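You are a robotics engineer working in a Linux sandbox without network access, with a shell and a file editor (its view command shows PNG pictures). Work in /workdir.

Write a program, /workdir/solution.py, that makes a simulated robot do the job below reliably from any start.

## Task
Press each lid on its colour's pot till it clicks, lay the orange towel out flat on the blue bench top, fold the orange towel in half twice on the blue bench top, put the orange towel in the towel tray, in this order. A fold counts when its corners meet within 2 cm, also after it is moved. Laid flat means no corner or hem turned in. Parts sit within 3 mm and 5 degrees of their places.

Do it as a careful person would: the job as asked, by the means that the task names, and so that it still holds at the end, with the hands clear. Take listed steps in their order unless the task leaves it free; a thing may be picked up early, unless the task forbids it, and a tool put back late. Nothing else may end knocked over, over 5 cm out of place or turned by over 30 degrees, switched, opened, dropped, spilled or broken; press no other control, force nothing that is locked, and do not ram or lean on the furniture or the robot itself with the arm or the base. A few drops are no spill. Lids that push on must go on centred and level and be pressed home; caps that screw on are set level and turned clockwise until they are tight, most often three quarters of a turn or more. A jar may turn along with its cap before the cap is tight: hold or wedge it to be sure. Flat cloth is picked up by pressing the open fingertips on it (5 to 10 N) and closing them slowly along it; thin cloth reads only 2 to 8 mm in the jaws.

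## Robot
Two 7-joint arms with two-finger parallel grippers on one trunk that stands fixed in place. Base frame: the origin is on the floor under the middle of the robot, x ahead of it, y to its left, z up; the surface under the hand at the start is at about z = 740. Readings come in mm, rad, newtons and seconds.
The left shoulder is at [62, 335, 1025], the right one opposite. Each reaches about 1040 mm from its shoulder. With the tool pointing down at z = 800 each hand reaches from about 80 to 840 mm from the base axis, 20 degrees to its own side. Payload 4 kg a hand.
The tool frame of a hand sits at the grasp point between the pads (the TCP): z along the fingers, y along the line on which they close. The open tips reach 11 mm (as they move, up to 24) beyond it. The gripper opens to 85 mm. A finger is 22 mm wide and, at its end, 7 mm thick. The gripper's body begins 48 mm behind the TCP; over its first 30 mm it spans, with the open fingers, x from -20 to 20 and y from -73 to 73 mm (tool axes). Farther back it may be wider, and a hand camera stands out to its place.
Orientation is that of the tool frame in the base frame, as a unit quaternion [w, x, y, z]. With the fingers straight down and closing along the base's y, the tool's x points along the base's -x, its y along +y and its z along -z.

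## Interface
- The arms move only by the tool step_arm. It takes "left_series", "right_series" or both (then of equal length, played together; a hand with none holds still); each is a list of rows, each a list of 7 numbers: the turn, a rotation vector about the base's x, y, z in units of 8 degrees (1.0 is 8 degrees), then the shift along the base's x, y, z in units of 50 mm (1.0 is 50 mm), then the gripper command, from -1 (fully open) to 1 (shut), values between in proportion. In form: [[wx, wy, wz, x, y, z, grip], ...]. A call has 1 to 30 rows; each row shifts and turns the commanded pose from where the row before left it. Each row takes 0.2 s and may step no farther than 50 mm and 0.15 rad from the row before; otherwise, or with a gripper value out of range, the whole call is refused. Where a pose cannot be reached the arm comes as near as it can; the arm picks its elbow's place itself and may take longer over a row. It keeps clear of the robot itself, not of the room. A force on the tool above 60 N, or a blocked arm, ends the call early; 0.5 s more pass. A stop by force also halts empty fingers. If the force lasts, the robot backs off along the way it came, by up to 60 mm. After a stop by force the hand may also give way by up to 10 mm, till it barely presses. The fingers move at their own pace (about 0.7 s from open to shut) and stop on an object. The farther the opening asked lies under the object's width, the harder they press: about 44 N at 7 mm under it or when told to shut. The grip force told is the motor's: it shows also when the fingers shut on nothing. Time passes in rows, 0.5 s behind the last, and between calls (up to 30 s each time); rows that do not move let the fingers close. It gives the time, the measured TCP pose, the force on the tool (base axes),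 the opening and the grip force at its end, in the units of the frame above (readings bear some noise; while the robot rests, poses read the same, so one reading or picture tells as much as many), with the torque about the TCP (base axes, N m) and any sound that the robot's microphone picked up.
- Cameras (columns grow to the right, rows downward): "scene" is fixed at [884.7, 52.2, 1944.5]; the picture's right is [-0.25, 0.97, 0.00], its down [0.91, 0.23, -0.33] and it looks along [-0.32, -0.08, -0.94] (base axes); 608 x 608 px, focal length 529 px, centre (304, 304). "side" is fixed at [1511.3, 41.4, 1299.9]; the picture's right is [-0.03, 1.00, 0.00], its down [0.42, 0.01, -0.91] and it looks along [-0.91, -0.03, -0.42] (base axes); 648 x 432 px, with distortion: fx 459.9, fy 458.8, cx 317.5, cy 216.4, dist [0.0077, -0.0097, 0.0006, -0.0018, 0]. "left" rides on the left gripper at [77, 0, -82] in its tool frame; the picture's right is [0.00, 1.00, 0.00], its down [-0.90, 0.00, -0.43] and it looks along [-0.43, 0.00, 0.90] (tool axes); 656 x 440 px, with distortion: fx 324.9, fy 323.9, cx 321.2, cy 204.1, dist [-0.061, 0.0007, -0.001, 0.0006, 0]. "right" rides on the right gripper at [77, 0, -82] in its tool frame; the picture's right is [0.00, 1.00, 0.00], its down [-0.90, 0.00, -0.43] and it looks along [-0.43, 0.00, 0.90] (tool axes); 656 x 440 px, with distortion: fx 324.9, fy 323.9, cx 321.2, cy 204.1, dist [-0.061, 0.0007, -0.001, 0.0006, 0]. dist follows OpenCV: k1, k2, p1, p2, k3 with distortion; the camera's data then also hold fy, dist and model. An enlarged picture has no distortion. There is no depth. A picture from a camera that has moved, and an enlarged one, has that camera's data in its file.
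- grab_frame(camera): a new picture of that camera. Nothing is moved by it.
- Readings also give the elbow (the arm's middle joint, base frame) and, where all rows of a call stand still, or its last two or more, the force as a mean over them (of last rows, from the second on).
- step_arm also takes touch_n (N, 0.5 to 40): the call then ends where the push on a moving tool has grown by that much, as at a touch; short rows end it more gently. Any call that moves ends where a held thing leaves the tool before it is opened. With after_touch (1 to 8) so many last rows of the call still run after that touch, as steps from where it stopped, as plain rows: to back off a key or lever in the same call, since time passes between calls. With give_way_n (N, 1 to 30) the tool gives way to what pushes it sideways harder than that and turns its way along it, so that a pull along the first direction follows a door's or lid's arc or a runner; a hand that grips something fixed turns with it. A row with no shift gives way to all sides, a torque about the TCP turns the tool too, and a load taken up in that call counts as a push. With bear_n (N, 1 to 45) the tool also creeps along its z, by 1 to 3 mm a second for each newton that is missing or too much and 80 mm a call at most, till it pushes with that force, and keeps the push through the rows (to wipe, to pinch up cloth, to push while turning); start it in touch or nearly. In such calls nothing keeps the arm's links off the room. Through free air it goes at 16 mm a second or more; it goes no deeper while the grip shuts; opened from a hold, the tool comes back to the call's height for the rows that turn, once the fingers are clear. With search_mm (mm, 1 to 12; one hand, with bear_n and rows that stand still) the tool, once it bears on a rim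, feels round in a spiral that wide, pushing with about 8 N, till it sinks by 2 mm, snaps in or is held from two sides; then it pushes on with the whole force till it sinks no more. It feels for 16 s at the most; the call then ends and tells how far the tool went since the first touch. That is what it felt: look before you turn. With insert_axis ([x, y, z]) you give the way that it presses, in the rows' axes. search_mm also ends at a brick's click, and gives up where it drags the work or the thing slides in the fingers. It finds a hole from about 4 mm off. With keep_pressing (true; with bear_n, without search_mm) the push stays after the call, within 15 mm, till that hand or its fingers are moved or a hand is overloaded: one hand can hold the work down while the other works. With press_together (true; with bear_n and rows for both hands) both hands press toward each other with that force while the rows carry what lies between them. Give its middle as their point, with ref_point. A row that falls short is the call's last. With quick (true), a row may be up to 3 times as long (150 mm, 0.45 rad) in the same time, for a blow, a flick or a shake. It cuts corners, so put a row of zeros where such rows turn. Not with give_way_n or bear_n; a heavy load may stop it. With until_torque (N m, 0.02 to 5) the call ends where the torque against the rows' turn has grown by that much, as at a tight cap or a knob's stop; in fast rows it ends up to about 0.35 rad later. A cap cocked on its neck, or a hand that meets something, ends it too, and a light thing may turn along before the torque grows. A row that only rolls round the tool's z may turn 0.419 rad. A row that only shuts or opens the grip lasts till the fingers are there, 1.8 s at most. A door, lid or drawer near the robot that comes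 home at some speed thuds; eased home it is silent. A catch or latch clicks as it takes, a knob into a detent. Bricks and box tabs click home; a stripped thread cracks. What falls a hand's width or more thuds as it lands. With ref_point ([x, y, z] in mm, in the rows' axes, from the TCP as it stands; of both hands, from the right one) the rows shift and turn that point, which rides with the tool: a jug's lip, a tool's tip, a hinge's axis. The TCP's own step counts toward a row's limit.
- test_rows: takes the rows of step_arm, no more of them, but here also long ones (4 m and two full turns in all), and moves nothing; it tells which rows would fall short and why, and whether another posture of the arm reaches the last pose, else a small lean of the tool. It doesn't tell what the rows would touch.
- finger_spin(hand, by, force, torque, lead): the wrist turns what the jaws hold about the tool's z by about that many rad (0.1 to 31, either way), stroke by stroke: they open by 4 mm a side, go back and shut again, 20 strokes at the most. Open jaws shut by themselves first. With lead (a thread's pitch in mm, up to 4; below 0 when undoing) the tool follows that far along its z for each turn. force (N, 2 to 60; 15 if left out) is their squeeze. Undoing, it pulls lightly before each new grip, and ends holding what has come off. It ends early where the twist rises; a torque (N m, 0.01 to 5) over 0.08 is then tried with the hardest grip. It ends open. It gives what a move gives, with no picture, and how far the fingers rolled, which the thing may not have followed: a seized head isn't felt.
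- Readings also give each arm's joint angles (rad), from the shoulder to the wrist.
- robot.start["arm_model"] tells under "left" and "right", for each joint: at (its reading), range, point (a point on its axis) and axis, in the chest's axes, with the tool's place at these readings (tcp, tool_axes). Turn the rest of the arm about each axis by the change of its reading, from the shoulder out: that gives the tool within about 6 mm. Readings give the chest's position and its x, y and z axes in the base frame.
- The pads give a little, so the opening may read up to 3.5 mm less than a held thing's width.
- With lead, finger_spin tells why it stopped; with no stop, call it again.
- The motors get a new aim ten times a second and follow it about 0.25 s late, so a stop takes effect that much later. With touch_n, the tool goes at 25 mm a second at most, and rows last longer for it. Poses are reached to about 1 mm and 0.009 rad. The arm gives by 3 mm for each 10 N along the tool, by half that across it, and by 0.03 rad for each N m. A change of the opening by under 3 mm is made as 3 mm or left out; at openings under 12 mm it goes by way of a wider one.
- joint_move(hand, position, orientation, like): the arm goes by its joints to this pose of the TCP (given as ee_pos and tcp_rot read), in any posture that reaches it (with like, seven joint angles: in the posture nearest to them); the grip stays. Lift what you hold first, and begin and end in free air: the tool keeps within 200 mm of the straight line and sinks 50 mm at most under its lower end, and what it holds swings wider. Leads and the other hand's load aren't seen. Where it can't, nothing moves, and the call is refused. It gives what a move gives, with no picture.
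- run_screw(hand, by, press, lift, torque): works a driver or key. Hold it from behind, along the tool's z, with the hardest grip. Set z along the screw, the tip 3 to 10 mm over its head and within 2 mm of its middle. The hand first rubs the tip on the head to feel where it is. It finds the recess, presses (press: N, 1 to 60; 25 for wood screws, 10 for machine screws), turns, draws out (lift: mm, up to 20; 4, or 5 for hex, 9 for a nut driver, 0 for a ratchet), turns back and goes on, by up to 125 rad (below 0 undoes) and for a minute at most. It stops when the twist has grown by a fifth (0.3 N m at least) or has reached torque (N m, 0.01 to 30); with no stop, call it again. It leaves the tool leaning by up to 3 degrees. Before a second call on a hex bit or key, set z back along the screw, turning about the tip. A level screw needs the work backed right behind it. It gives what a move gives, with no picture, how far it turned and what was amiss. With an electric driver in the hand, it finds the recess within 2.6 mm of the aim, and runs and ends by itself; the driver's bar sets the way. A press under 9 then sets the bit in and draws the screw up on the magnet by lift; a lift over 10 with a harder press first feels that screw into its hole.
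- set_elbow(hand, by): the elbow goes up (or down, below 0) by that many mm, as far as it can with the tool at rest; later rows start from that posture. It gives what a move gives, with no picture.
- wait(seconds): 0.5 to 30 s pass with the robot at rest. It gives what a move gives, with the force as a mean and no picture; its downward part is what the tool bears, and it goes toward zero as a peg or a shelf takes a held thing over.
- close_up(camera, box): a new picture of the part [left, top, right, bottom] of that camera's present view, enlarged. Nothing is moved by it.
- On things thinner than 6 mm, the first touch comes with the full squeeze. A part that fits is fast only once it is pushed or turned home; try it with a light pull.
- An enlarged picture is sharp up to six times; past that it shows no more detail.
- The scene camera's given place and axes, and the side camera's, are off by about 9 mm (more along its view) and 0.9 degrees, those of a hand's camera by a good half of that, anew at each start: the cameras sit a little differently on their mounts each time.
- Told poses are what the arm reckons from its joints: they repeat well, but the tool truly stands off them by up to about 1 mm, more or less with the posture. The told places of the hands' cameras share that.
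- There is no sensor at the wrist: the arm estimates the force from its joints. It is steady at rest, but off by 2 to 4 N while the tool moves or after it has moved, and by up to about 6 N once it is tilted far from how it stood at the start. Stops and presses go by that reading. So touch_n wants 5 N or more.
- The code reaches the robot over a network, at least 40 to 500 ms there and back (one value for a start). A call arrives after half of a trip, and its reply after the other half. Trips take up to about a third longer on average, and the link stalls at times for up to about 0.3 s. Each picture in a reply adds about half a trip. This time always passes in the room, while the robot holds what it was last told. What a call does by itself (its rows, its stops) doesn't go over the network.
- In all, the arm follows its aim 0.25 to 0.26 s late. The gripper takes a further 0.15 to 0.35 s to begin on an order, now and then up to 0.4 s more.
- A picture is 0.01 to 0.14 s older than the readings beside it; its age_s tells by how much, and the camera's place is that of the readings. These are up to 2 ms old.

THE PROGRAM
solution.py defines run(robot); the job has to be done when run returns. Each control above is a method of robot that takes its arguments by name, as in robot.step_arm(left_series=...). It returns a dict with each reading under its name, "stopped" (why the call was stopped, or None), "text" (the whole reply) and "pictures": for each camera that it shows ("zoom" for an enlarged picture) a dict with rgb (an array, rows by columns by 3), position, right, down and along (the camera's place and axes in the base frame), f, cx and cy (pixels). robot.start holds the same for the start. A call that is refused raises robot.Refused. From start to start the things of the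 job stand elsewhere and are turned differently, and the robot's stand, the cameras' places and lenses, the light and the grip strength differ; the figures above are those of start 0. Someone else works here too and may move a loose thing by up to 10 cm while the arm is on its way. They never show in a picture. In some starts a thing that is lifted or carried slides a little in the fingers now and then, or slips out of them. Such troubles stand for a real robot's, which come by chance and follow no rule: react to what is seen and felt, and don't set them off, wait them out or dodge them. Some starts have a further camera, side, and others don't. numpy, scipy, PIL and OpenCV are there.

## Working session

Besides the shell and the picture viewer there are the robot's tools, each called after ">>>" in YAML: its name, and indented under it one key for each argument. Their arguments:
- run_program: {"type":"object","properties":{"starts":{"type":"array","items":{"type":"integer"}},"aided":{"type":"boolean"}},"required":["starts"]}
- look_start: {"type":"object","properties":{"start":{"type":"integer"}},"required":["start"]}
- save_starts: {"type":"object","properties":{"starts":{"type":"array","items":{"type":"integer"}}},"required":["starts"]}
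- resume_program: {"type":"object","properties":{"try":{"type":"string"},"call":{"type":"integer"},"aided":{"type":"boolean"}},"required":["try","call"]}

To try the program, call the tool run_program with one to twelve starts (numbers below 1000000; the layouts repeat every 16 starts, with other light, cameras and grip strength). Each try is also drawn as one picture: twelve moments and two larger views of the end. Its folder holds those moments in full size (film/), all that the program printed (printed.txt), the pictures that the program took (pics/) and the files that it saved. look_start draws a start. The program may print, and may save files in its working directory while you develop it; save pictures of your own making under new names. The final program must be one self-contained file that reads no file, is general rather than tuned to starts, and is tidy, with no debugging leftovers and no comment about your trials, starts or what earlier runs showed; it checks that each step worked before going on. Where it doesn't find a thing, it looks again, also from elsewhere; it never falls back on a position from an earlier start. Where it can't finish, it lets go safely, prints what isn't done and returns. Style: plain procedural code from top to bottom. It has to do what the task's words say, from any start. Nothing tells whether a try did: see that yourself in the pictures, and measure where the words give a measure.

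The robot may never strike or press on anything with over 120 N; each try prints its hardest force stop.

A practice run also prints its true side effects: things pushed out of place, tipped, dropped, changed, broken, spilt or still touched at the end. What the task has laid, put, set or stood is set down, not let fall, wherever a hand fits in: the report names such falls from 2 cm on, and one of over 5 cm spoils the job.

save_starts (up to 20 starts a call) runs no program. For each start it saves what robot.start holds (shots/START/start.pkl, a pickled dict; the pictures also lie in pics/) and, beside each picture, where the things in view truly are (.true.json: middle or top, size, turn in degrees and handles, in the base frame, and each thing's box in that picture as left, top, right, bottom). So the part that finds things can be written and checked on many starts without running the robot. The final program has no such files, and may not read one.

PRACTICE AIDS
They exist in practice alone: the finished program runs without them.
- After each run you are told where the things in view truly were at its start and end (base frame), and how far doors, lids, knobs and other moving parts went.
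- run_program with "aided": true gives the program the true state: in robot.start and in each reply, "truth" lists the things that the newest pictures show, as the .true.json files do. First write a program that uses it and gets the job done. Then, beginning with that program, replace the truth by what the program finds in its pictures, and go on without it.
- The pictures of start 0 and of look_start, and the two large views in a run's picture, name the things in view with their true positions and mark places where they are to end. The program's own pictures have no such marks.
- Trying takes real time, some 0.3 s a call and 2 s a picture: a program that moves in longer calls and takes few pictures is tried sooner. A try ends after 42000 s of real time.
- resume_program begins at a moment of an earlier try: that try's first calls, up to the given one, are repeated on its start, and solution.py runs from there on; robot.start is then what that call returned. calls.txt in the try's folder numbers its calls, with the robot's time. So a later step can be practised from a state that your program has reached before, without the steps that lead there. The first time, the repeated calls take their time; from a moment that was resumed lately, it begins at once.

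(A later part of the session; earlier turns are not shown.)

```bash
cd /workdir && python3 dev/story.py '038_start10[5-9]' | cut -c1-190; python3 dev/story.py '038_start110' | cut -c1-190
```

```text
== 038_start105
151 t215 tray [592 321] -5 [300 226]
154 t217 tray [592 329] -5 [301 240]
157 t222 strip 321.0 [-370 197]
   163 overview hems 92 194 sides 158 81 diag 66 248 top 799.0 open 0.29  [1, 18, 1, 1]
163 t227 ACTION 0 []
   172 t252 pinch r c3@19 flaw 0.8 w 2.9 lean 0 tw -164
177 t266 keeper right True 2.9 [0.4, 2.0, 3.3]
   185 t284 pinch l c1@44 flaw 0.4 w 2.9 lean 0 tw 133
   taut False 388 
   194 raise_elbow<lay_as_triangle<take_hem_by_ right hand out of reach, approached as far as the arm can: row 1
   197 peaks [('0.5', '-0.03', '348'), ('0.6', '1.0', '214'), ('0.9', '0.78', '406')]
   205 t325 pinch l c2@24 flaw 0.4 w 2.9 lean 0 tw -178
   taut False 256 
   218 overview hems 291 279 sides 347 359 diag 460 447 top 749.0 open 0.79  [5, 1, -93, -85]
      shape [492 -81] 2 [331.6 284.9] [2.4 10.8] [6.1 2.3 1.6 0.3] 1.4
218 t355 ACTION draw
   228 overview hems 285 291 sides 435 435 diag 523 520 top 751.0 open 1.0  [4, 1, 1, 1]
      shape [555 -90] 1 [430.4 287.8] [0.1 3.7] [4 2.7 7.2 0.4] 1.5
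228 t377 STAGE flat
   238 t401 pinch l c2@196 flaw  w 2.9 lean 4 tw -180
   238 t401 pinch r c3@195 flaw  w 2.5 lean 4 tw 180
   248 overview hems 294 292 sides 8 6 diag 300 286 top 752.0 open 0.5  [1, 1, 3, 3]
248 t423 STAGE fold1
      shape [465 -88] -90 [291.7 208.2] [3.1 0.7] [0.5 0.4 3.9 6] 1.4
   258 t451 pinch l c3@223 flaw  w 4.0 lean 0 tw 0
   258 t451 pinch r c3@128 flaw  w 2.9 lean 12 tw -180
   262 t462 pinch l c1@219 flaw  w 4.0 lean 0 tw 0
   262 t462 pinch r c2@108 flaw  w 2.9 lean 12 tw -180
   265 withdraw<undo_pinch<pinch_both_layers stopped in row 3 (right hand): the held thing left the tool; the commanded pose is now the measured one
   269 overview hems 292 250 sides 7 41 diag 257 285 top 759.0 open 0.5  [1, 1, 1, 3]
      shape [460 -81] -89 [291.3 208.7] [0.9 0.5] [8.1 7.4 21.9 1.8] 2.6
269 t478 LOST ['see_to_towel', 'fold_again']
   275 overview hems 292 250 sides 7 41 diag 257 285 top 759.0 open 0.5  [1, 1, 1, 3]
      shape [460 -80] 91 [290.5 207.9] [1.9 4.8] [21.2 2.3 8.9 1.8] 2.4
== 038_start106
168 t289 tray [672 252] 0 [296 231]
171 t293 strip 370.0 [-320 132]
   174 overview hems 86 184 sides 160 127 diag 91 245 top 795.0 open 0.28  [1, 18, 1, 1]
174 t296 ACTION 0 [[(([476, 34]), 0.6), (([689, -41]), 0.9)], [(([689, -41]), 0.9), (([476, 34]), 0.6)]]
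   180 t325 pinch l c3@31 flaw  w 2.4 lean 24 tw -173
   180 t325 pinch r c2@29 flaw  w 2.4 lean 2 tw -172
   taut True 189 
   193 overview hems 193 251 sides 360 337 diag 439 381 top 763.0 open 0.67  [1, 1, -123, -96]
      shape [523 -99] -2 [312.2 256.6] [30.2 33] [2.4 2.1 10.3 9.2] 4.5
193 t358 ACTION 1 [[(([668, -214]), 0.4), (([693, 17]), 0.5)], [(([693, 17]), 0.5), (([668, -214]), 0.4)]]
   199 t382 pinch l c0@19 flaw  w 2.4 lean 16 tw 172
   199 t382 pinch r c1@14 flaw  w 3.6 lean 18 tw 173
   taut True 194 
   216 overview hems 273 290 sides 339 346 diag 450 436 top 750.0 open 0.71  [-120, -140, 1, 1]
      shape [515 -133] -6 [300.6 285.2] [25.9 3.7] [5 2.9 1.3 4.9] 1.6
216 t425 ACTION draw
   226 overview hems 294 291 sides 433 431 diag 521 523 top 750.0 open 0.98  [1, 2, 1, 1]
      shape [607 -90] 0 [431.7 286.7] [3.6 8.3] [3.7 3.9 3.8 1.4] 1.5
226 t455 STAGE flat
   236 t480 pinch l c3@199 flaw  w 2.4 lean 4 tw 180
   236 t480 pinch r c1@200 flaw  w 2.8 lean 4 tw 180
   246 overview hems 293 296 sides 4 3 diag 295 294 top 752.0 open 0.51  [8, 9, 9, 6]
246 t503 STAGE fold1
      shape [510 -95] -89 [291.5 215.7] [2.1 2.7] [0.8 0.6 3.6 1.1] 1.2
   256 t529 pinch l c3@229 flaw  w 4.8 lean 0 tw 0
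   256 t529 pinch r c0@119 flaw  w 2.4 lean 12 tw 180
   260 t543 pinch l c3@219 flaw  w 5.2 lean 0 tw 0
   260 t543 pinch r c0@104 flaw  w 4.4 lean 12 tw 180
   270 overview hems 9 17 sides 38 28 diag 33 32 top 768.0 open 0.28  [4, 3, 1, 17]
270 t566 STAGE fold2
273 t571 tray [670 255] 0 [299 236]
      shape [502 -74] 1 [215.7 159.5] [6.1 22.3] [2.8 21.4 4.8 1] 3.1
273 t571 LOST ['see_to_towel', 'put_in_tray']
   279 overview hems 9 17 sides 38 28 diag 33 32 top 768.0 open 0.28  [4, 3, 1, 17]
      shape [502 -73] 1 [215.2 157.3] [1.1 23.6] [9.1 20.6 4.8 0.8] 4.4
== 038_start107
145 t224 tray [454 347] 5 [300 241]
148 t229 strip 271.0 [-321 214]
   154 overview hems 81 184 sides 165 144 diag 104 245 top 800.0 open 0.24  [1, 11, 1, 1]
154 t236 ACTION 0 []
   163 t262 pinch r c3@30 flaw 1.2 w 2.4 lean 0 tw -157
168 t276 keeper right False 2.4 [0.6]
   180 overview hems 175 76 sides 58 192 diag 30 211 top 794.0 open 0.29  [3, 9, 7, 8]
180 t306 ACTION 0 []
   189 t334 pinch l c1@24 flaw 1.0 w 2.4 lean 0 tw -161
194 t349 keeper left False 2.4 [1.1]
   202 t370 pinch r c3@37 flaw 1.1 w 3.2 lean 0 tw -173
   taut False 387 
   211 raise_elbow<lay_as_triangle<take_hem_by_ left hand out of reach, approached as far as the arm can: row 1
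   214 peaks [('0.4', '0.99', '239'), ('0.5', '0.09', '308'), ('1.1', '1.0', '372')]
   222 t416 pinch r c0@21 flaw 0.3 w 2.4 lean 0 tw 174
   taut False 257 
   235 overview hems 286 287 sides 352 348 diag 456 448 top 756.0 open 0.75  [-97, -116, 1, 16]
      shape [431 -39] 2 [320.6 284.7] [12 2.4] [0.6 2.3 0.6 5.5] 1.3
235 t448 ACTION draw
   245 overview hems 292 282 sides 431 434 diag 521 517 top 754.0 open 0.98  [1, 5, 1, 14]
      shape [522 -48] -2 [430.4 288] [1.2 11.5] [1.6 5.5 2.4 3.3] 1.4
245 t472 ACTION smooth
245 t472 strokes -1 []
245 t472 strokes 1 []
   248 overview hems 292 282 sides 431 434 diag 521 517 top 754.0 open 0.98  [1, 5, 1, 14]
      shape [521 -48] -2 [430.4 288.1] [0.4 11.3] [1.5 5.1 2.3 3.6] 1.3
== 038_start108
310 t437 tray [666 263] -6 [300 240]
313 t442 strip 371.0 [-321 129]
   319 overview hems 92 192 sides 162 112 diag 112 246 top 800.0 open 0.24  [1, 18, 1, 1]
319 t447 ACTION 0 []
   328 t474 pinch r c3@27 flaw 0.6 w 2.4 lean 0 tw -172
333 t489 keeper right True 2.0 [0.4, 2.3, 2.4]
   341 t504 pinch l c1@67 flaw 0.3 w 1.5 lean 0 tw 134
   taut False 390 
   350 raise_elbow<lay_as_triangle<take_hem_by_ right hand out of reach, approached as far as the arm can: row 1
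   353 peaks [('0.4', '0.05', '328'), ('0.6', '0.97', '227'), ('1.5', '-0.6', '48')]
   361 t546 pinch l c2@25 flaw 0.6 w 2.8 lean 6 tw -178
   taut False 255 
   374 overview hems 292 289 sides 351 357 diag 457 459 top 753.0 open 0.79  [13, 1, -91, -94]
      shape [541 -92] 0 [331.9 285.4] [0.2 8.4] [3.2 0.6 1 2.6] 1.4
374 t577 ACTION draw
   384 overview hems 288 294 sides 432 435 diag 518 526 top 754.0 open 1.0  [14, 1, 1, 1]
      shape [608 -96] 0 [430.1 287.5] [2.5 2.5] [3.2 3.3 3.1 0.4] 1.9
384 t601 STAGE flat
   394 t624 pinch l c2@195 flaw  w 2.4 lean 4 tw -180
   394 t624 pinch r c3@197 flaw  w 2.0 lean 4 tw -180
   404 overview hems 296 295 sides 2 2 diag 296 295 top 752.0 open 0.51  [1, 1, 3, 2]
404 t645 STAGE fold1
      shape [507 -96] 89 [290.8 208.4] [3.5 0.1] [4.4 3.8 0.6 0.5] 1.4
   414 t670 pinch l c2@230 flaw  w 5.2 lean 0 tw 0
   414 t670 pinch r c2@129 flaw  w 2.4 lean 12 tw 180
   418 t682 pinch l c2@220 flaw  w 3.6 lean 0 tw 0
   418 t682 pinch r c2@101 flaw  w 3.6 lean 12 tw 180
   428 overview hems 9 6 sides 25 39 diag 30 34 top 768.0 open 0.28  [4, 2, 1, 1]
428 t703 STAGE fold2
431 t706 tray [666 262] -5 [300 239]
      shape [506 -77] -1 [214.5 158.1] [10.4 24] [9.1 16.3 4 2] 3.2
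431 t706 LOST ['see_to_towel', 'put_in_tray']
   437 overview hems 9 6 sides 25 39 diag 30 34 top 768.0 open 0.28  [4, 2, 1, 1]
      shape [507 -77] -1 [215.4 156.2] [9.3 23.2] [10.8 14.4 4.6 1.4] 2.6
== 038_start109
148 t220 tray [570 155] 4 [300 239]
151 t224 strip 369.0 [-421 26]
   159 overview hems 92 205 sides 159 99 diag 100 246 top 799.0 open 0.27  [1, 27, 1, 1]
159 t247 ACTION 0 []
   167 t262 pinch l c2@34 flaw 1.2 w 2.8 lean 18 tw -19
172 t278 keeper left False 2.3 [0.4, 2.0]
   183 overview hems 212 132 sides 253 94 diag 281 169 top 795.0 open 0.25  [1, 2, 33, 6]
183 t299 ACTION 0 []
   191 t321 pinch r c0@24 flaw 0.4 w 2.3 lean 0 tw -4
196 t336 keeper right True 2.3 [1.2, 1.8]
   204 t352 pinch l c2@45 flaw 1.4 w 3.2 lean 8 tw -153
   taut False 385 
   213 raise_elbow<lay_as_triangle<take_hem_by_ right hand out of reach, approached as far as the arm can: row 1
   216 peaks [('0.4', '1.0', '216'), ('1.2', '0.95', '407'), ('1.3', '0.99', '392')]
   224 t395 pinch l c1@22 flaw 0.4 w 2.3 lean 16 tw -178
   taut False 258 
   237 overview hems 290 287 sides 349 349 diag 458 447 top 752.0 open 0.78  [-95, -92, 1, 1]
      shape [540 -191] 1 [321.1 283] [3.9 2.9] [4.7 1.8 0.7 0.6] 1.4
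== 038_start110
149 t223 tray [572 275] -13 [301 228]
152 t227 strip 270.0 [-370 124]
   160 overview hems 122 195 sides 207 81 diag 93 275 top 797.0 open 0.29  [1, 1, 1, 1]
160 t250 ACTION 0 []
   169 t271 pinch r c1@21 flaw 0.6 w 2.5 lean 0 tw -7
174 t287 keeper right True 2.5 [0.8, 2.4, 0.9]
   182 t307 pinch l c3@54 flaw 0.4 w 2.5 lean 0 tw 132
   taut True 349 
   191 raise_elbow<lay_as_triangle<take_hem_by_ right hand out of reach, approached as far as the arm can: row 1
   194 peaks [('0.3', '1.0', '232'), ('0.7', '-0.14', '301'), ('1.2', '-0.18', '346')]
   202 t350 pinch l c0@24 flaw 0.3 w 2.5 lean 0 tw -178
   taut False 256 
   215 overview hems 291 292 sides 351 342 diag 457 449 top 747.0 open 0.76  [-106, -106, 1, 2]
      shape [430 -123] 0 [325.5 285.6] [0.7 6.2] [3.6 3.4 1.3 3.8] 1.6
215 t384 ACTION draw
   225 overview hems 295 287 sides 435 434 diag 524 522 top 748.0 open 0.99  [4, 2, 1, 2]
      shape [521 -121] 0 [431.8 287.7] [3.1 8.1] [3.5 3.1 5.2 1.1] 1.6
225 t409 STAGE flat
   231 undisturbed [(0.957), (1.0)]
   235 t429 pinch l c3@201 flaw  w 2.5 lean 4 tw -180
   235 t429 pinch r c2@200 flaw  w 2.5 lean 4 tw 180
   245 overview hems 295 295 sides 8 9 diag 301 290 top 756.0 open 0.51  [5, 3, 1, 1]
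245 t451 STAGE fold1
      shape [473 -121] 87 [292.9 216.5] [5.1 2.6] [2.9 6.3 1.9 9.4] 1.4
   255 t472 pinch l c1@224 flaw  w 3.9 lean 0 tw 0
   255 t472 pinch r c0@132 flaw  w 2.5 lean 12 tw -180
   259 t485 pinch l c0@218 flaw  w 4.8 lean 0 tw 0
   259 t485 pinch r c0@84 flaw  w 3.6 lean 12 tw 180
   269 overview hems 14 2 sides 42 30 diag 40 31 top 766.0 open 0.28  [7, 1, 1, 2]
269 t505 STAGE fold2
272 t509 tray [573 280] -13 [301 238]
      shape [470 -106] 0 [215.1 160.1] [17 18.6] [1.7 21.4 3.9 2.3] 4.2
272 t509 LOST ['see_to_towel', 'put_in_tray']
   278 overview hems 14 2 sides 42 30 diag 40 31 top 766.0 open 0.28  [7, 1, 1, 2]
      shape [468 -107] 0 [212.7 157.1] [18.5 16.1] [3 21.1 4.7 5.7] 4.2
```

```bash
cd /workdir; ls; wc -l src/*.py; ls runs | tail -15; nproc
```

```text
build.py
dev
pics
runs
shots
solution.py
src
src_028
src_037
src_038
src_old1
start0
v
  228 src/10_motion.py
   76 src/20_seeing.py
  272 src/30_lids.py
  110 src/35_bench.py
  180 src/40_towelsight.py
  271 src/50_handling.py
  222 src/60_spread.py
  163 src/70_fold.py
   24 src/90_run.py
 1546 total
035_start1
036_start1
037_start1
038_start100
038_start101
038_start102
038_start103
038_start105
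038_start106
038_start107
038_start108
038_start109
038_start110
038_start97
038_start99
2
```

```bash
cd /workdir; cat src/0*.py src/10_motion.py src/20_seeing.py 2>/dev/null
```

```text
"""Caps the four paint pots, then spreads the towel, folds it twice and lays it in the tray.

Lengths are in mm and angles in degrees, in the base frame. A pose of a hand is an array of seven:
the place of its TCP (3), the lean of its fingers toward x and y (2), its yaw and its opening.
"""
import cv2
import numpy as np
from scipy.optimize import least_squares
from scipy.spatial.transform import Rotation

HANDS = ("left", "right")
SIDE = {"left": 1, "right": -1}
OTHER = {"left": "right", "right": "left"}
SHOULDER = {"left": np.array([62.0, 335.0, 1025.0]), "right": np.array([62.0, -335.0, 1025.0])}
UPPER_ARM, FOREARM, HAND_LENGTH = 421.0, 314.0, 310.0
FINGERS_DOWN = np.diag([-1.0, 1.0, -1.0])
CAMERA_PLACE = np.array([77.0, 0.0, -82.0])
SIGHT_LINE = np.array([-0.391, 0.0, 0.921])   # through a hand camera's picture, a little above its middle
UP = np.array([0.0, 0.0, 1.0])
BENCH = 740.0
OPEN = 85.0

state = {}   # the robot, its latest reply, and what has been found out about the room
aim = {}     # the pose that each hand was last brought to
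mount = {}   # how each hand camera sits off its told place: a shift and a turn in tool axes


class Trouble(Exception):
    """The job cannot go on."""


# ---------------------------------------------------------------- geometry

def length(vector):
    return float(np.linalg.norm(vector))


def unit(vector):
    return np.asarray(vector, float) / max(length(vector), 1e-9)


def heading(angle):
    return np.array([np.cos(np.radians(angle)), np.sin(np.radians(angle))])


def left_of(direction):
    return np.array([-direction[1], direction[0]])


def angle_of(vector):
    return float(np.degrees(np.arctan2(vector[1], vector[0])))


def wrap(angle, period=360):
    return (angle + period / 2) % period - period / 2


def bearing(hand, place):
    """The direction from the hand's shoulder to a place."""
    return angle_of(np.asarray(place)[:2] - SHOULDER[hand][:2])


def pose(place, z, yaw, opening, lean=(0, 0)):
    return np.array([place[0], place[1], z, lean[0], lean[1], yaw, opening], float)


def shifted(old, shift=(0, 0, 0), opening=None):
    new = old.copy()
    new[:len(shift)] += shift
    if opening is not None:
        new[6] = opening
    return new


def tool_axes(at):
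    lean = Rotation.from_rotvec([at[4], -at[3], 0], degrees=True)
    return (lean * Rotation.from_euler("z", at[5], degrees=True)).as_matrix() @ FINGERS_DOWN


def tip_reach(opening):
    """How far the fingertips stand beyond the TCP."""
    return np.sqrt(57.15 ** 2 - (opening / 2 - 6) ** 2) - 32.85


def within_reach(hand, at):
    """Whether the arm gets there with its elbow up, neither stretched out nor too bent at the wrist."""
    fingers = tool_axes(at)[:, 2]
    wrist = at[:3] - HAND_LENGTH * fingers - SHOULDER[hand]
    far = length(wrist)
    if not 260 < far < 712:
        return False
    bend = np.arccos((FOREARM ** 2 + far ** 2 - UPPER_ARM ** 2) / (2 * FOREARM * far))
    rise = np.arctan2(wrist[2], length(wrist[:2])) - bend
    forearm = np.append(unit(wrist[:2]) * np.cos(rise), np.sin(rise))
    return forearm @ fingers > np.cos(np.radians(103))


def leant_out(hand, at):
    """The pose with its fingers leant away from the shoulder, or toward it, as far as reaching it takes."""
    outward = heading(bearing(hand, at))
    for lean in sorted(range(-30, 80, 2), key=abs):
        new = shifted(at, [0, 0, 0, *(lean * outward)])
        if within_reach(hand, new):
            return new
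    return at


# ---------------------------------------------------------------- motion

def reading(hand, name):
    return np.array(state["reply"][hand + "_" + name], float)


def measured_axes(hand):
    return Rotation.from_quat(np.roll(reading(hand, "tcp_rot"), -1)).as_matrix()


def adopt_measured_pose(hand):
    axes = measured_axes(hand)
    lean = unit(axes[:2, 2]) * np.degrees(np.arccos(np.clip(-axes[2, 2], -1, 1)))
    upright = Rotation.from_rotvec([-lean[1], lean[0], 0], degrees=True).as_matrix() @ axes
    yaw = aim[hand][5] + wrap(angle_of(-upright[:, 0]) - aim[hand][5])
    aim[hand] = np.array([*reading(hand, "ee_pos"), *lean, yaw, aim[hand][6]])


def row_between(old, new):
    turn = Rotation.from_matrix(tool_axes(new) @ tool_axes(old).T).as_rotvec(degrees=True)
    grip = np.clip(1 - 2 * new[6] / OPEN, -1, 1)
    return [round(float(value), 6) for value in (*(turn / 8), *((new[:3] - old[:3]) / 50), grip)]


def move(*legs, step=45.0, **options):
    """Moves through the legs and tells whether the end was reached.

    A leg is a dict of poses by hand. It may also set its own "step" a row, or its least number of "rows".
    """
    hands = [hand for hand in HANDS if any(hand in leg for leg in legs)]
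    track = [{hand: aim[hand] for hand in hands}]
    for leg in legs:
        start = track[-1]
        change = {hand: leg.get(hand, start[hand]) - start[hand] for hand in hands}
        rows = max(max(length(way[:3]) / leg.get("step", step), (length(way[3:5]) + abs(way[5])) / 8)
                   for way in change.values())
        rows = max(leg.get("rows", 1), int(np.ceil(rows - 1e-6)))
        for row in range(1, rows + 1):
            track.append({hand: shifted(start[hand], way[:6] * row / rows, start[hand][6] + way[6])
                          for hand, way in change.items()})
    state["told"] = ""
    for first in range(0, len(track) - 1, 30):
        part = track[first:first + 31]
        series = {hand + "_series": [row_between(old[hand], new[hand]) for old, new in zip(part, part[1:])]
                  for hand in hands}
        state["reply"] = state["robot"].step_arm(**series, **options)
        state["told"] += state["reply"]["text"]
        aim.update(part[-1])
        cut_short = bool(state["reply"]["stopped"]) or "out of reach" in state["reply"]["text"]
        if cut_short:
            break
    for hand in hands:
        adopt_measured_pose(hand)
    return not cut_short


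def set_opening(hands, opening):
    move({hand: shifted(aim[hand], opening=opening) for hand in hands})


def swing_to(hand, at):
    """Goes to a pose in free air by the joints, which also brings the elbow up."""
    posture = [-np.radians(bearing(hand, at)), 0.45, 0.0, 1.5, 0.0, 1.2, 0.0]
    orientation = np.roll(Rotation.from_matrix(tool_axes(at)).as_quat(), 1)
    try:
        state["reply"] = state["robot"].joint_move(
            hand=hand, position=at[:3].tolist(), orientation=orientation.tolist(), like=posture)
    except state["robot"].Refused:
        return False
    aim[hand] = shifted(at, opening=aim[hand][6])
    adopt_measured_pose(hand)
    return length(aim[hand][:3] - at[:3]) < 10


def raise_elbow(hand):
    try:
        state["reply"] = state["robot"].set_elbow(hand=hand, by=200)
    except state["robot"].Refused:
        pass


def travel(hand, to, height=870.0):
    """Takes an empty hand to a pose, crossing the bench at a safe height; tells whether it got there."""
    def raised(at):
        return leant_out(hand, shifted(at, [0, 0, max(0.0, height - at[2])]))

    def cross():
        return move(*[{hand: raised(at)} for at in (aim[hand], to) if at[2] < height - 1], {hand: to})

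    if cross():
        return True
    for arm in HANDS:
        raise_elbow(arm)
    if cross():
        return True
    move({hand: shifted(aim[hand], [0, 0, max(0.0, 930 - aim[hand][2])])})
    above = raised(shifted(to, [0, 0, max(0.0, 930 - to[2])]))
    return swing_to(hand, above) and move({hand: to})


def rest_pose(hand):
    place = SHOULDER[hand][:2] + [330, SIDE[hand] * 220]
    return pose(place, 1000, bearing(hand, place) + 180, OPEN)


def park(hand):
    if length(aim[hand][:3] - rest_pose(hand)[:3]) > 30:
        travel(hand, rest_pose(hand))


def take_over(robot):
    """Starts both arms off from their resting places with the elbows up."""
    state.clear()
    state.update(robot=robot, reply=robot.start, told="", twist={})
    for hand in HANDS:
        aim[hand] = pose((0, 0), 0, 180, OPEN)
        mount[hand] = np.zeros(6)
        adopt_measured_pose(hand)
    for hand in HANDS:
        if not swing_to(hand, rest_pose(hand)):
            park(hand)


# ---------------------------------------------------------------- seeing

def view_pose(hand, target, distance, turn=0.0):
    """The pose whose camera looks at a point from that distance, as steeply as the arm's reach lets it."""
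    outward = bearing(hand, target)
    for extra in range(0, 60, 3):
        lean = 23 * heading(outward + turn) + extra * heading(outward)
        at = pose((0, 0), 0, outward + 180 + turn, OPEN, lean)
        at[:3] = target - tool_axes(at) @ (CAMERA_PLACE + distance * SIGHT_LINE)
        if within_reach(hand, at):
            break
    return at


def snap(hand):
    """A picture from the hand's camera, with the camera's place and axes put right."""
    move({hand: aim[hand]})
    picture = state["robot"].grab_frame(camera=hand)["pictures"][hand]
    tool = measured_axes(hand)
    told_axes = np.column_stack([picture["right"], picture["down"], picture["along"]])
    smooth = cv2.GaussianBlur(picture["rgb"], (0, 0), 0.8).astype(np.float32) / 255
    return {
        "hand": hand, "tool": tool, "rgb": smooth, "hsv": cv2.cvtColor(smooth, cv2.COLOR_RGB2HSV),
        "place": np.array(picture["position"]) + tool @ mount[hand][:3],
        "axes": Rotation.from_rotvec(tool @ mount[hand][3:]).as_matrix() @ told_axes,
        "lens": np.array([[picture["f"], 0, picture["cx"]],
                          [0, picture.get("fy", picture["f"]), picture["cy"]], [0, 0, 1]], float),
        "distortion": np.array(picture.get("dist", np.zeros(5)), float)}


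def look(hand, place, z, distance, turn=0.0):
    travel(hand, view_pose(hand, np.array([place[0], place[1], z]), distance, turn))
    return snap(hand)


def on_level(view, pixels, z):
    """Where the rays through these pixels meet the level z."""
    flat = cv2.undistortPoints(np.reshape(pixels, (-1, 1, 2)).astype(float), view["lens"], view["distortion"])
    rays = np.column_stack([flat[:, 0], np.ones(len(flat))]) @ view["axes"].T
    return view["place"][:2] + rays[:, :2] * (z - view["place"][2]) / np.minimum(rays[:, 2:], -0.05)


def to_pixels(view, points):
    local = (np.reshape(points, (-1, 3)) - view["place"]) @ view["axes"]
    flat = local[:, :2] / np.maximum(local[:, 2:], 1.0)
    square = np.minimum((flat ** 2).sum(1, keepdims=True), 3.0)
    k1, k2, p1, p2, k3 = view["distortion"]
    bent = flat * (1 + square * (k1 + square * (k2 + square * k3)) + 2 * flat @ [[p2], [p1]]) + square * [p2, p1]
    return bent * np.diag(view["lens"])[:2] + view["lens"][:2, 2]


def sample(view, image, points):
    """The values of an image of this view at some points of the room."""
    columns, rows = np.round(to_pixels(view, points)).astype(int).T
    return image[rows.clip(0, image.shape[0] - 1), columns.clip(0, image.shape[1] - 1)]


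def outlines(mask, least_area):
    found = cv2.findContours(mask.astype(np.uint8), cv2.RETR_EXTERNAL, cv2.CHAIN_APPROX_NONE)[0]
    return [outline[:, 0] for outline in found if cv2.contourArea(outline) > least_area]


def tinted(hsv, hue, spread, least_saturation):
    return (np.abs(wrap(hsv[..., 0] - hue)) < spread) & (hsv[..., 1] > least_saturation) & (hsv[..., 2] > 0.1)


def fit_circle(points):
    """Centre, radius and scatter of the circle through some points."""
    middle = points.mean(0)
    offsets = points - middle
    terms = np.column_stack([2 * offsets, np.ones(len(points))])
    centre = middle + np.linalg.lstsq(terms, (offsets ** 2).sum(1), rcond=None)[0][:2]
    radii = np.linalg.norm(points - centre, axis=1)
    return centre, radii.mean(), radii.std()
```

```bash
cd /workdir; cat src/30_lids.py src/35_bench.py
```

```text
# ---------------------------------------------------------------- pots and lids

PAINTS = {"red": (1, 10, 0.42), "yellow": (50, 12, 0.55), "green": (110, 30, 0.35), "purple": (270, 28, 0.35)}
POT_TOP, PAINT_RADIUS = BENCH + 46, 17.9
LID_MIDDLE, LID_RADIUS = BENCH + 9, 24.5
LID_SINK = 6.2   # a lid that has come down this far from its pot's top sits over the rim all round
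POT_SIDE_SPOTS = [(480, -420), (720, -420), (420, -620), (650, -620), (450, -220), (720, -220)]


def discs(view, colour, z, radius, tolerance):
    """Centres of the round patches of a colour that would have about that radius at the level z."""
    mask = tinted(view["hsv"], *PAINTS[colour]).astype(np.uint8)
    centres = []
    for outline in outlines(cv2.morphologyEx(mask, cv2.MORPH_OPEN, np.ones((3, 3))), 120):
        centre, size, scatter = fit_circle(on_level(view, outline, z))
        if abs(size / radius - 1) < tolerance and scatter < 0.055 * radius:
            centres.append(centre)
    return centres


def ring(place, radius, z):
    return [np.append(place + radius * heading(angle), z) for angle in range(0, 360, 15)]


def open_pots(view, colour):
    """Centres of the patches of paint of a colour; the white rim round them tells them from lids."""
    def saturation(centre, radius):
        return np.median(sample(view, view["hsv"][..., 1], ring(centre, radius, POT_TOP)))

    return [centre for centre in discs(view, colour, POT_TOP, PAINT_RADIUS, 0.13)
            if saturation(centre, PAINT_RADIUS + 3) < 0.62 * saturation(centre, 5)]


def lid_at(view, colour, place):
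    """Whether a lid's colour shows all round a place on the bench."""
    return sample(view, tinted(view["hsv"], *PAINTS[colour][:2], 0.2), ring(place, 17, BENCH + 12)).mean() > 0.8


def nearest(places, to, within):
    close = [place for place in places if length(place - to) < within]
    return min(close, key=lambda place: length(place - to)) if close else None


def note_lids(view):
    """Remembers the lids that lie on the bench in this view; gives those seen."""
    seen = {}
    for colour in PAINTS:
        for centre in discs(view, colour, LID_MIDDLE, LID_RADIUS + 0.7, 0.09):
            if all(length(centre - pot) > 45 for pot in state["pots"].values()):
                seen[colour] = centre
    state["lids"].update(seen)
    return seen


def find_pots():
    pots = state["pots"]
    for turn in (0, 70, -70):
        for spot in POT_SIDE_SPOTS:
            view = look("right", spot, POT_TOP, 420, turn)
            for colour in PAINTS:
                for centre in open_pots(view, colour):
                    pots.setdefault(colour, centre)
            if len(pots) == len(PAINTS):
                return
    raise Trouble("not all pots were found")


def calibrate(hand, viewpoints):
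    """Finds how a hand's camera sits on its mount by looking at the open pots from several sides.

    The right hand also measures where the pots stand; the left one takes their places as given.
    """
    colours = list(PAINTS)
    pots = np.array([state["pots"][colour] for colour in colours])
    sightings = []
    for count, (offset, distance, turn) in enumerate(viewpoints, 1):
        view = look(hand, pots.mean(0) + offset, POT_TOP, distance, turn)
        for index, colour in enumerate(colours):
            centre = nearest(open_pots(view, colour), pots[index], 35)
            if centre is not None:
                sightings.append((index, view, np.append(centre, POT_TOP) - view["place"]))
        if count >= 5 and len(sightings) >= 16:
            break
    if len(sightings) < 6:
        raise Trouble(f"the {hand} camera does not see the pots")

    def misfit(guess):
        misses = [guess[:3] / 20, guess[3:6] * 40, guess[6:] * (0.001 if hand == "right" else 10)]
        for index, view, ray in sightings:
            place = view["place"] + view["tool"] @ guess[:3]
            ray = Rotation.from_rotvec(view["tool"] @ guess[3:6]).apply(ray)
            hit = place + ray * (POT_TOP - place[2]) / ray[2]
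            misses.append(hit[:2] - pots[index] - guess[6:].reshape(-1, 2)[index])
        return np.concatenate(misses)

    best = least_squares(misfit, np.zeros(6 + pots.size), x_scale="jac", loss="soft_l1").x
    note('calib', hand, len(sightings), np.round(best[:3], 1), np.round(np.degrees(best[3:6]), 2), 'rms', misfit(best)[14:].std().round(2), np.round(pots + best[6:].reshape(-1, 2), 1).tolist())  #dev
    mount[hand] = best[:6]
    state["pots"] = dict(zip(colours, pots + best[6:].reshape(-1, 2)))


def survey():
    state.update(pots={}, lids={})
    find_pots()
    calibrate("right", [((0, -70), 190, -90), ((0, 40), 260, -80), ((0, 0), 380, 0), ((0, -40), 230, 90),
                        ((0, 70), 190, 80), ((70, 0), 220, 40), ((-70, 0), 220, -40)])
    for spot in POT_SIDE_SPOTS[:2]:
        note_lids(look("right", spot, BENCH, 430))
    park("right")
    move({"right": shifted(aim["right"], [-100, -60, 0])})
    calibrate("left", [((0, 0), 330, 0), ((0, 20), 230, -50), ((0, 0), 280, 60), ((-40, 30), 200, 10),
                       ((60, 30), 260, -20), ((0, 60), 300, 30), ((-60, 0), 320, -60)])
    park("left")


def find_lid(colour):
    """Looks round until the lid is seen on the bench: where it lay last, then all over this side."""
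    spots = [state["lids"].pop(colour)] if colour in state["lids"] else []
    for turn in (0, 70, -70):
        for spot in spots + POT_SIDE_SPOTS:
            if colour in note_lids(look("right", spot, BENCH, 430, turn)):
                return
    raise Trouble(f"the {colour} lid was not found")


def lid_grip(colour):
    """The pose that takes a lid by its rim with the most room for the fingers.

    A far lid is reached by leaning about the closing line, which keeps it level between the pads.
    """
    lid = state["lids"][colour]
    pots = np.array(list(state["pots"].values()))
    middle, along = pots.mean(0), np.linalg.svd(pots - pots.mean(0))[2][0]
    rack = [(middle + along * way, 32, 42) for way in np.arange(-140, 141, 20)]
    others = [(place, LID_RADIUS, 42) for name, place in state["lids"].items() if name != colour]
    obstacles = rack + others + [(pot, LID_RADIUS + 8, 68) for pot in pots]
    choices = []
    for turn in range(-90, 91, 10):
        yaw = bearing("right", lid) + 180 + turn
        closing, across = heading(yaw + 90), heading(yaw + 180)
        room = min(length(np.maximum(np.abs([(place - lid) @ closing, (place - lid) @ across]) - [span, 11], 0))
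                   - radius for place, radius, span in obstacles)
        for lean in range(0, 46, 3):
            at = pose(lid, BENCH + 2.5 + 11 * np.sin(np.radians(lean)), yaw, 64, lean * across)
            at[:3] -= tool_axes(at)[:, 2] * tip_reach(2 * LID_RADIUS)
            if within_reach("right", at) and within_reach("right", shifted(at, [0, 0, 90])):
                choices.append((min(room, 15) - 0.3 * lean - 0.02 * abs(turn), at))
                break
    if not choices:
        raise Trouble(f"the {colour} lid is out of reach")
    return max(choices, key=lambda choice: choice[0])[1]


def holds_lid():
    return abs(reading("right", "gripper_width") - 2 * LID_RADIUS + 1) < 4


def pick_lid(colour):
    """Takes a lid off the bench; gives the pose it was taken in, or None."""
    if colour not in state["lids"]:
        find_lid(colour)
    for _ in range(4):
        expected = state["lids"][colour]
        travel("right", shifted(lid_grip(colour), [0, 0, 90], OPEN))
        if colour not in note_lids(snap("right")):
            if not any(colour in note_lids(look("right", expected, BENCH, 240, turn)) for turn in (60, -60)):
                find_lid(colour)
        if length(state["lids"][colour] - expected) > 15:
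            continue
        grip = lid_grip(colour)
        note('lid', colour, np.round(state['lids'][colour], 1), np.round(grip, 1))  #dev
        travel("right", shifted(grip, [0, 0, 24]), height=grip[2] + 70)
        if lid_at(snap("right"), colour, state["lids"][colour]):
            break
    else:
        return None
    move({"right": grip}, step=5, touch_n=7)
    if reading("right", "ee_pos")[2] < grip[2] + 4:
        set_opening(["right"], 0)
        if holds_lid():
            return grip
        set_opening(["right"], grip[6])
    move({"right": shifted(aim["right"], [0, 0, 90])})
    return None


def heard_click():
    return any("heard" in line and ("snap" in line or "click" in line) for line in state["told"].splitlines())


def bring_lid(colour, grip):
    """Carries the held lid over its pot; gives the pose that has it level with the pot's top, or None."""
    lid, pot = state["lids"][colour], state["pots"][colour]
    turn = wrap(bearing("right", pot) - bearing("right", lid))
    spin = Rotation.from_euler("z", turn, degrees=True).as_matrix()[:2, :2]
    seat = pose(pot + spin @ (grip[:2] - lid), grip[2] + POT_TOP - BENCH, grip[5] + turn, 0, spin @ grip[3:5])
    lifted = shifted(aim["right"], [0, 0, POT_TOP - BENCH + 12])
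    if not (move({"right": lifted}, {"right": shifted(seat, [*(45 * heading(seat[5])), 14])}, step=30) and holds_lid()):
        return None
    seen = nearest(open_pots(snap("right"), colour), pot, 120)
    note('pot', colour, np.round(pot, 1), seen)  #dev
    if seen is not None and length(seen - pot) > 3:
        seat = shifted(seat, seen - pot)
        state["pots"][colour] = seen
    seat = shifted(seat, inject(colour))  #dev
    arrived = move({"right": shifted(seat, [0, 0, 12])}, {"right": shifted(seat, [0, 0, 3])}, step=15)
    return seat if arrived and holds_lid() else None


def seat_lid(seat):
    """Lowers the lid onto its pot, and feels round on the rim if need be; tells whether it sank over the rim."""
    move({"right": shifted(seat, [0, 0, -12])}, step=2, touch_n=6)
    if aim["right"][2] > seat[2] - LID_SINK and not heard_click():
        move({"right": aim["right"], "rows": 2}, bear_n=10, search_mm=4, insert_axis=[0, 0, -1])
    note('seated', round(seat[2] - aim['right'][2], 1), np.round(aim['right'][:2] - seat[:2], 1))  #dev
    return heard_click() or aim["right"][2] < seat[2] - LID_SINK


def put_lid_back(grip):
    move({"right": shifted(aim["right"], [0, 0, 20])}, {"right": shifted(grip, [0, 0, POT_TOP - BENCH + 16])},
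         {"right": shifted(grip, [0, 0, 18])}, step=25)
    move({"right": shifted(grip, [0, 0, -3])}, step=3, touch_n=6)


def press_lid_home(colour):
    """Presses the middle of a seated lid with the shut fingertips, harder and harder; tells whether it clicked."""
    pot = state["pots"][colour]
    on_top = pose(pot, POT_TOP + 5 + tip_reach(0), bearing("right", pot) + 180, 0)
    if not travel("right", shifted(on_top, [0, 0, 30]), height=on_top[2] + 30):
        return False
    set_opening(["right"], 0)
    move({"right": shifted(on_top, [0, 0, 8])}, step=15)
    move({"right": shifted(on_top, [0, 0, -3])}, step=3, touch_n=6)
    for _ in range(10):
        if heard_click() or reading("right", "ft_force")[2] > 47:
            break
        if not move({"right": shifted(aim["right"], [0, 0, -3])}, step=1.5):
            break
    clicked = heard_click()
    move({"right": shifted(on_top, [0, 0, 60])})
    return clicked


def cap_pot(colour):
    """Puts a lid on its pot and presses it till it clicks; a lid that does not seat is set down and taken afresh."""
    for _ in range(6):
        grip = pick_lid(colour)
        if grip is None:
            continue
        seat = bring_lid(colour, grip)
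        seated = seat is not None and seat_lid(seat)
        clicked = seated and heard_click()
        if not seated and holds_lid():
            put_lid_back(grip)
        set_opening(["right"], grip[6])
        move({"right": shifted(aim["right"], [0, 0, 45 if seated else 90])})
        if seated and (clicked or press_lid_home(colour) or press_lid_home(colour)):
            del state["lids"][colour]
            return
    raise Trouble(f"the {colour} lid did not click onto its pot")


def cap_pots():
    survey()
    for colour in PAINTS:
        cap_pot(colour)
    park("right")
def inject(colour):  #dev
    if not state.get('inject') or colour in state.setdefault('injected', []): return [0, 0]  #dev
    state['injected'].append(colour); way = state['inject'] * heading(np.random.default_rng().uniform(0, 360)); note('inject', np.round(way, 1)); return way  #dev


# ---------------------------------------------------------------- the free strip of bench

TRAY_RIM, TRAY_HALF = BENCH + 35, np.array([150.0, 120.0])
RACK_HALF = np.array([152.0, 30.0])
PLAN_ORIGIN, PLAN_SHAPE = np.array([150, -650]), (900, 1400)


def disc_kernel(radius):
    return cv2.getStructuringElement(cv2.MORPH_ELLIPSE, (2 * radius + 1, 2 * radius + 1))


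def look_down(hand, place, distance):
    """A view from straight above a place, its long side along x and the fingers out of the way."""
    park(OTHER[hand])
    target = place + [0, SIDE[hand] * distance / 10]
    return look(hand, target, BENCH, distance, -SIDE[hand] * 90 - bearing(hand, target))


def redrawn(view, z):
    """The level z of a view as seen from above at 1 mm a cell, rows along x and columns along y."""
    rows, columns = (size // 5 for size in PLAN_SHAPE)
    cells = np.stack(np.mgrid[:rows, :columns], -1) * 5 + 2 + PLAN_ORIGIN
    pixels = to_pixels(view, np.dstack([cells, np.full((rows, columns), z)])).reshape(rows, columns, 2)
    return cv2.remap(view["rgb"], cv2.resize(pixels.astype(np.float32), PLAN_SHAPE[::-1]), None, cv2.INTER_LINEAR)


def largest_outline(mask, least_area):
    """The places round the largest patch of a redrawn view."""
    return max(outlines(mask, least_area), key=cv2.contourArea, default=np.zeros((0, 2)))[:, ::-1] + 1.0 * PLAN_ORIGIN


def box_round(points):
    """Centre, long axis (pointing ahead) and sizes of the smallest rectangle round some points."""
    centre, sizes, angle = cv2.minAreaRect(points.astype(np.float32))
    return np.array(centre), heading(wrap(angle + 90 * (sizes[0] < sizes[1]), 180)), np.sort(sizes)[::-1]


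def tones(rgb):
    """How much bluer and how much lighter than the bench each cell is."""
    red, green, blue = np.moveaxis(np.log(rgb + 0.02), -1, 0)
    lit = rgb.max(-1) > 0.2
    bench = lit & (np.abs(blue - red - np.percentile((blue - red)[lit], 75)) < 0.08)
    return blue - red - np.median((blue - red)[bench]), green - np.median(green[bench])


def find_tray(spots):
    """Looks down on these spots till it has the white tray squarely below the camera."""
    for distance in (520, 440):
        for spot in spots:
            for _ in range(3):
                blueness, lightness = tones(redrawn(look_down("left", spot, distance), TRAY_RIM))
                white = (np.abs(blueness + 0.39) < 0.31) & (lightness > np.maximum(-0.05, 0.2 + blueness))
                outline = largest_outline(cv2.morphologyEx(white.astype(np.uint8), cv2.MORPH_OPEN, disc_kernel(1)), 15000)
                if len(outline) == 0:
                    break
                centre, along, sizes = box_round(outline)
                note('tray', np.round(centre), round(angle_of(along)), np.round(sizes))  #dev
                if length(centre - spot) < 100 and np.abs(sizes - 2 * TRAY_HALF).max() < 14:
                    state["tray"] = (centre, along, TRAY_HALF)
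                    return
                spot = centre
    raise Trouble("the tray was not found")


def find_near_edge():
    """Where the blue of the bench begins, coming from the robot."""
    for back in (60, 140, 0):
        spot = np.array([state["rack"][0][0] - back, state["middle"]])
        blueness, lightness = tones(redrawn(look_down("left", spot, 480), BENCH))
        column = int(spot[1] - PLAN_ORIGIN[1])
        blue = ((np.abs(blueness) < 0.14) & (lightness > -0.5))[:, column - 150:column + 50].mean(1) > 0.6
        first = np.argmax(np.convolve(blue, np.ones(12), "valid") == 12)
        if 0 < first < state["rack"][0][0] - RACK_HALF[0] - PLAN_ORIGIN[0] + 10:
            return float(PLAN_ORIGIN[0] + first)
    raise Trouble("the bench's edge was not found")


def tray_spots():
    return [state["rack"][0] + offset for offset in ((70, 660), (70, 900), (300, 660), (70, 420), (300, 900))]


def find_free_strip():
    """Finds the strip between the pots' rack and the tray, and the bench's near edge."""
    pots = np.array(list(state["pots"].values()))
    state["rack"] = (pots.mean(0), np.linalg.svd(pots - pots.mean(0))[2][0], RACK_HALF)
    find_tray(tray_spots())
    bounds = [centre[1] + way * (half @ np.abs(along[::-1]))
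              for (centre, along, half), way in ((state["rack"], 1), (state["tray"], -1))]
    state["middle"] = np.mean(bounds)
    state["near"] = find_near_edge()
    note('strip', state['near'], np.round(bounds))  #dev


def strip_place(depth, aside=0.0):
    """A place on the free strip, that far in from the near edge."""
    return np.array([state["near"] + depth, state["middle"] + aside])


def outside(box, place):
    """How far a place is outside the rack or the tray; below 0 inside."""
    centre, along, half_sizes = state[box]
    beyond = np.abs([(place - centre) @ along, (place - centre) @ left_of(along)]) - half_sizes
    return length(np.maximum(beyond, 0)) + min(beyond.max(), 0)


def room_at(place):
    """How far a place is from the rack, the tray's walls and the near edge."""
    return min(place[0] - state["near"] + 12, outside("rack", place), abs(outside("tray", place) + 3) - 3)
```

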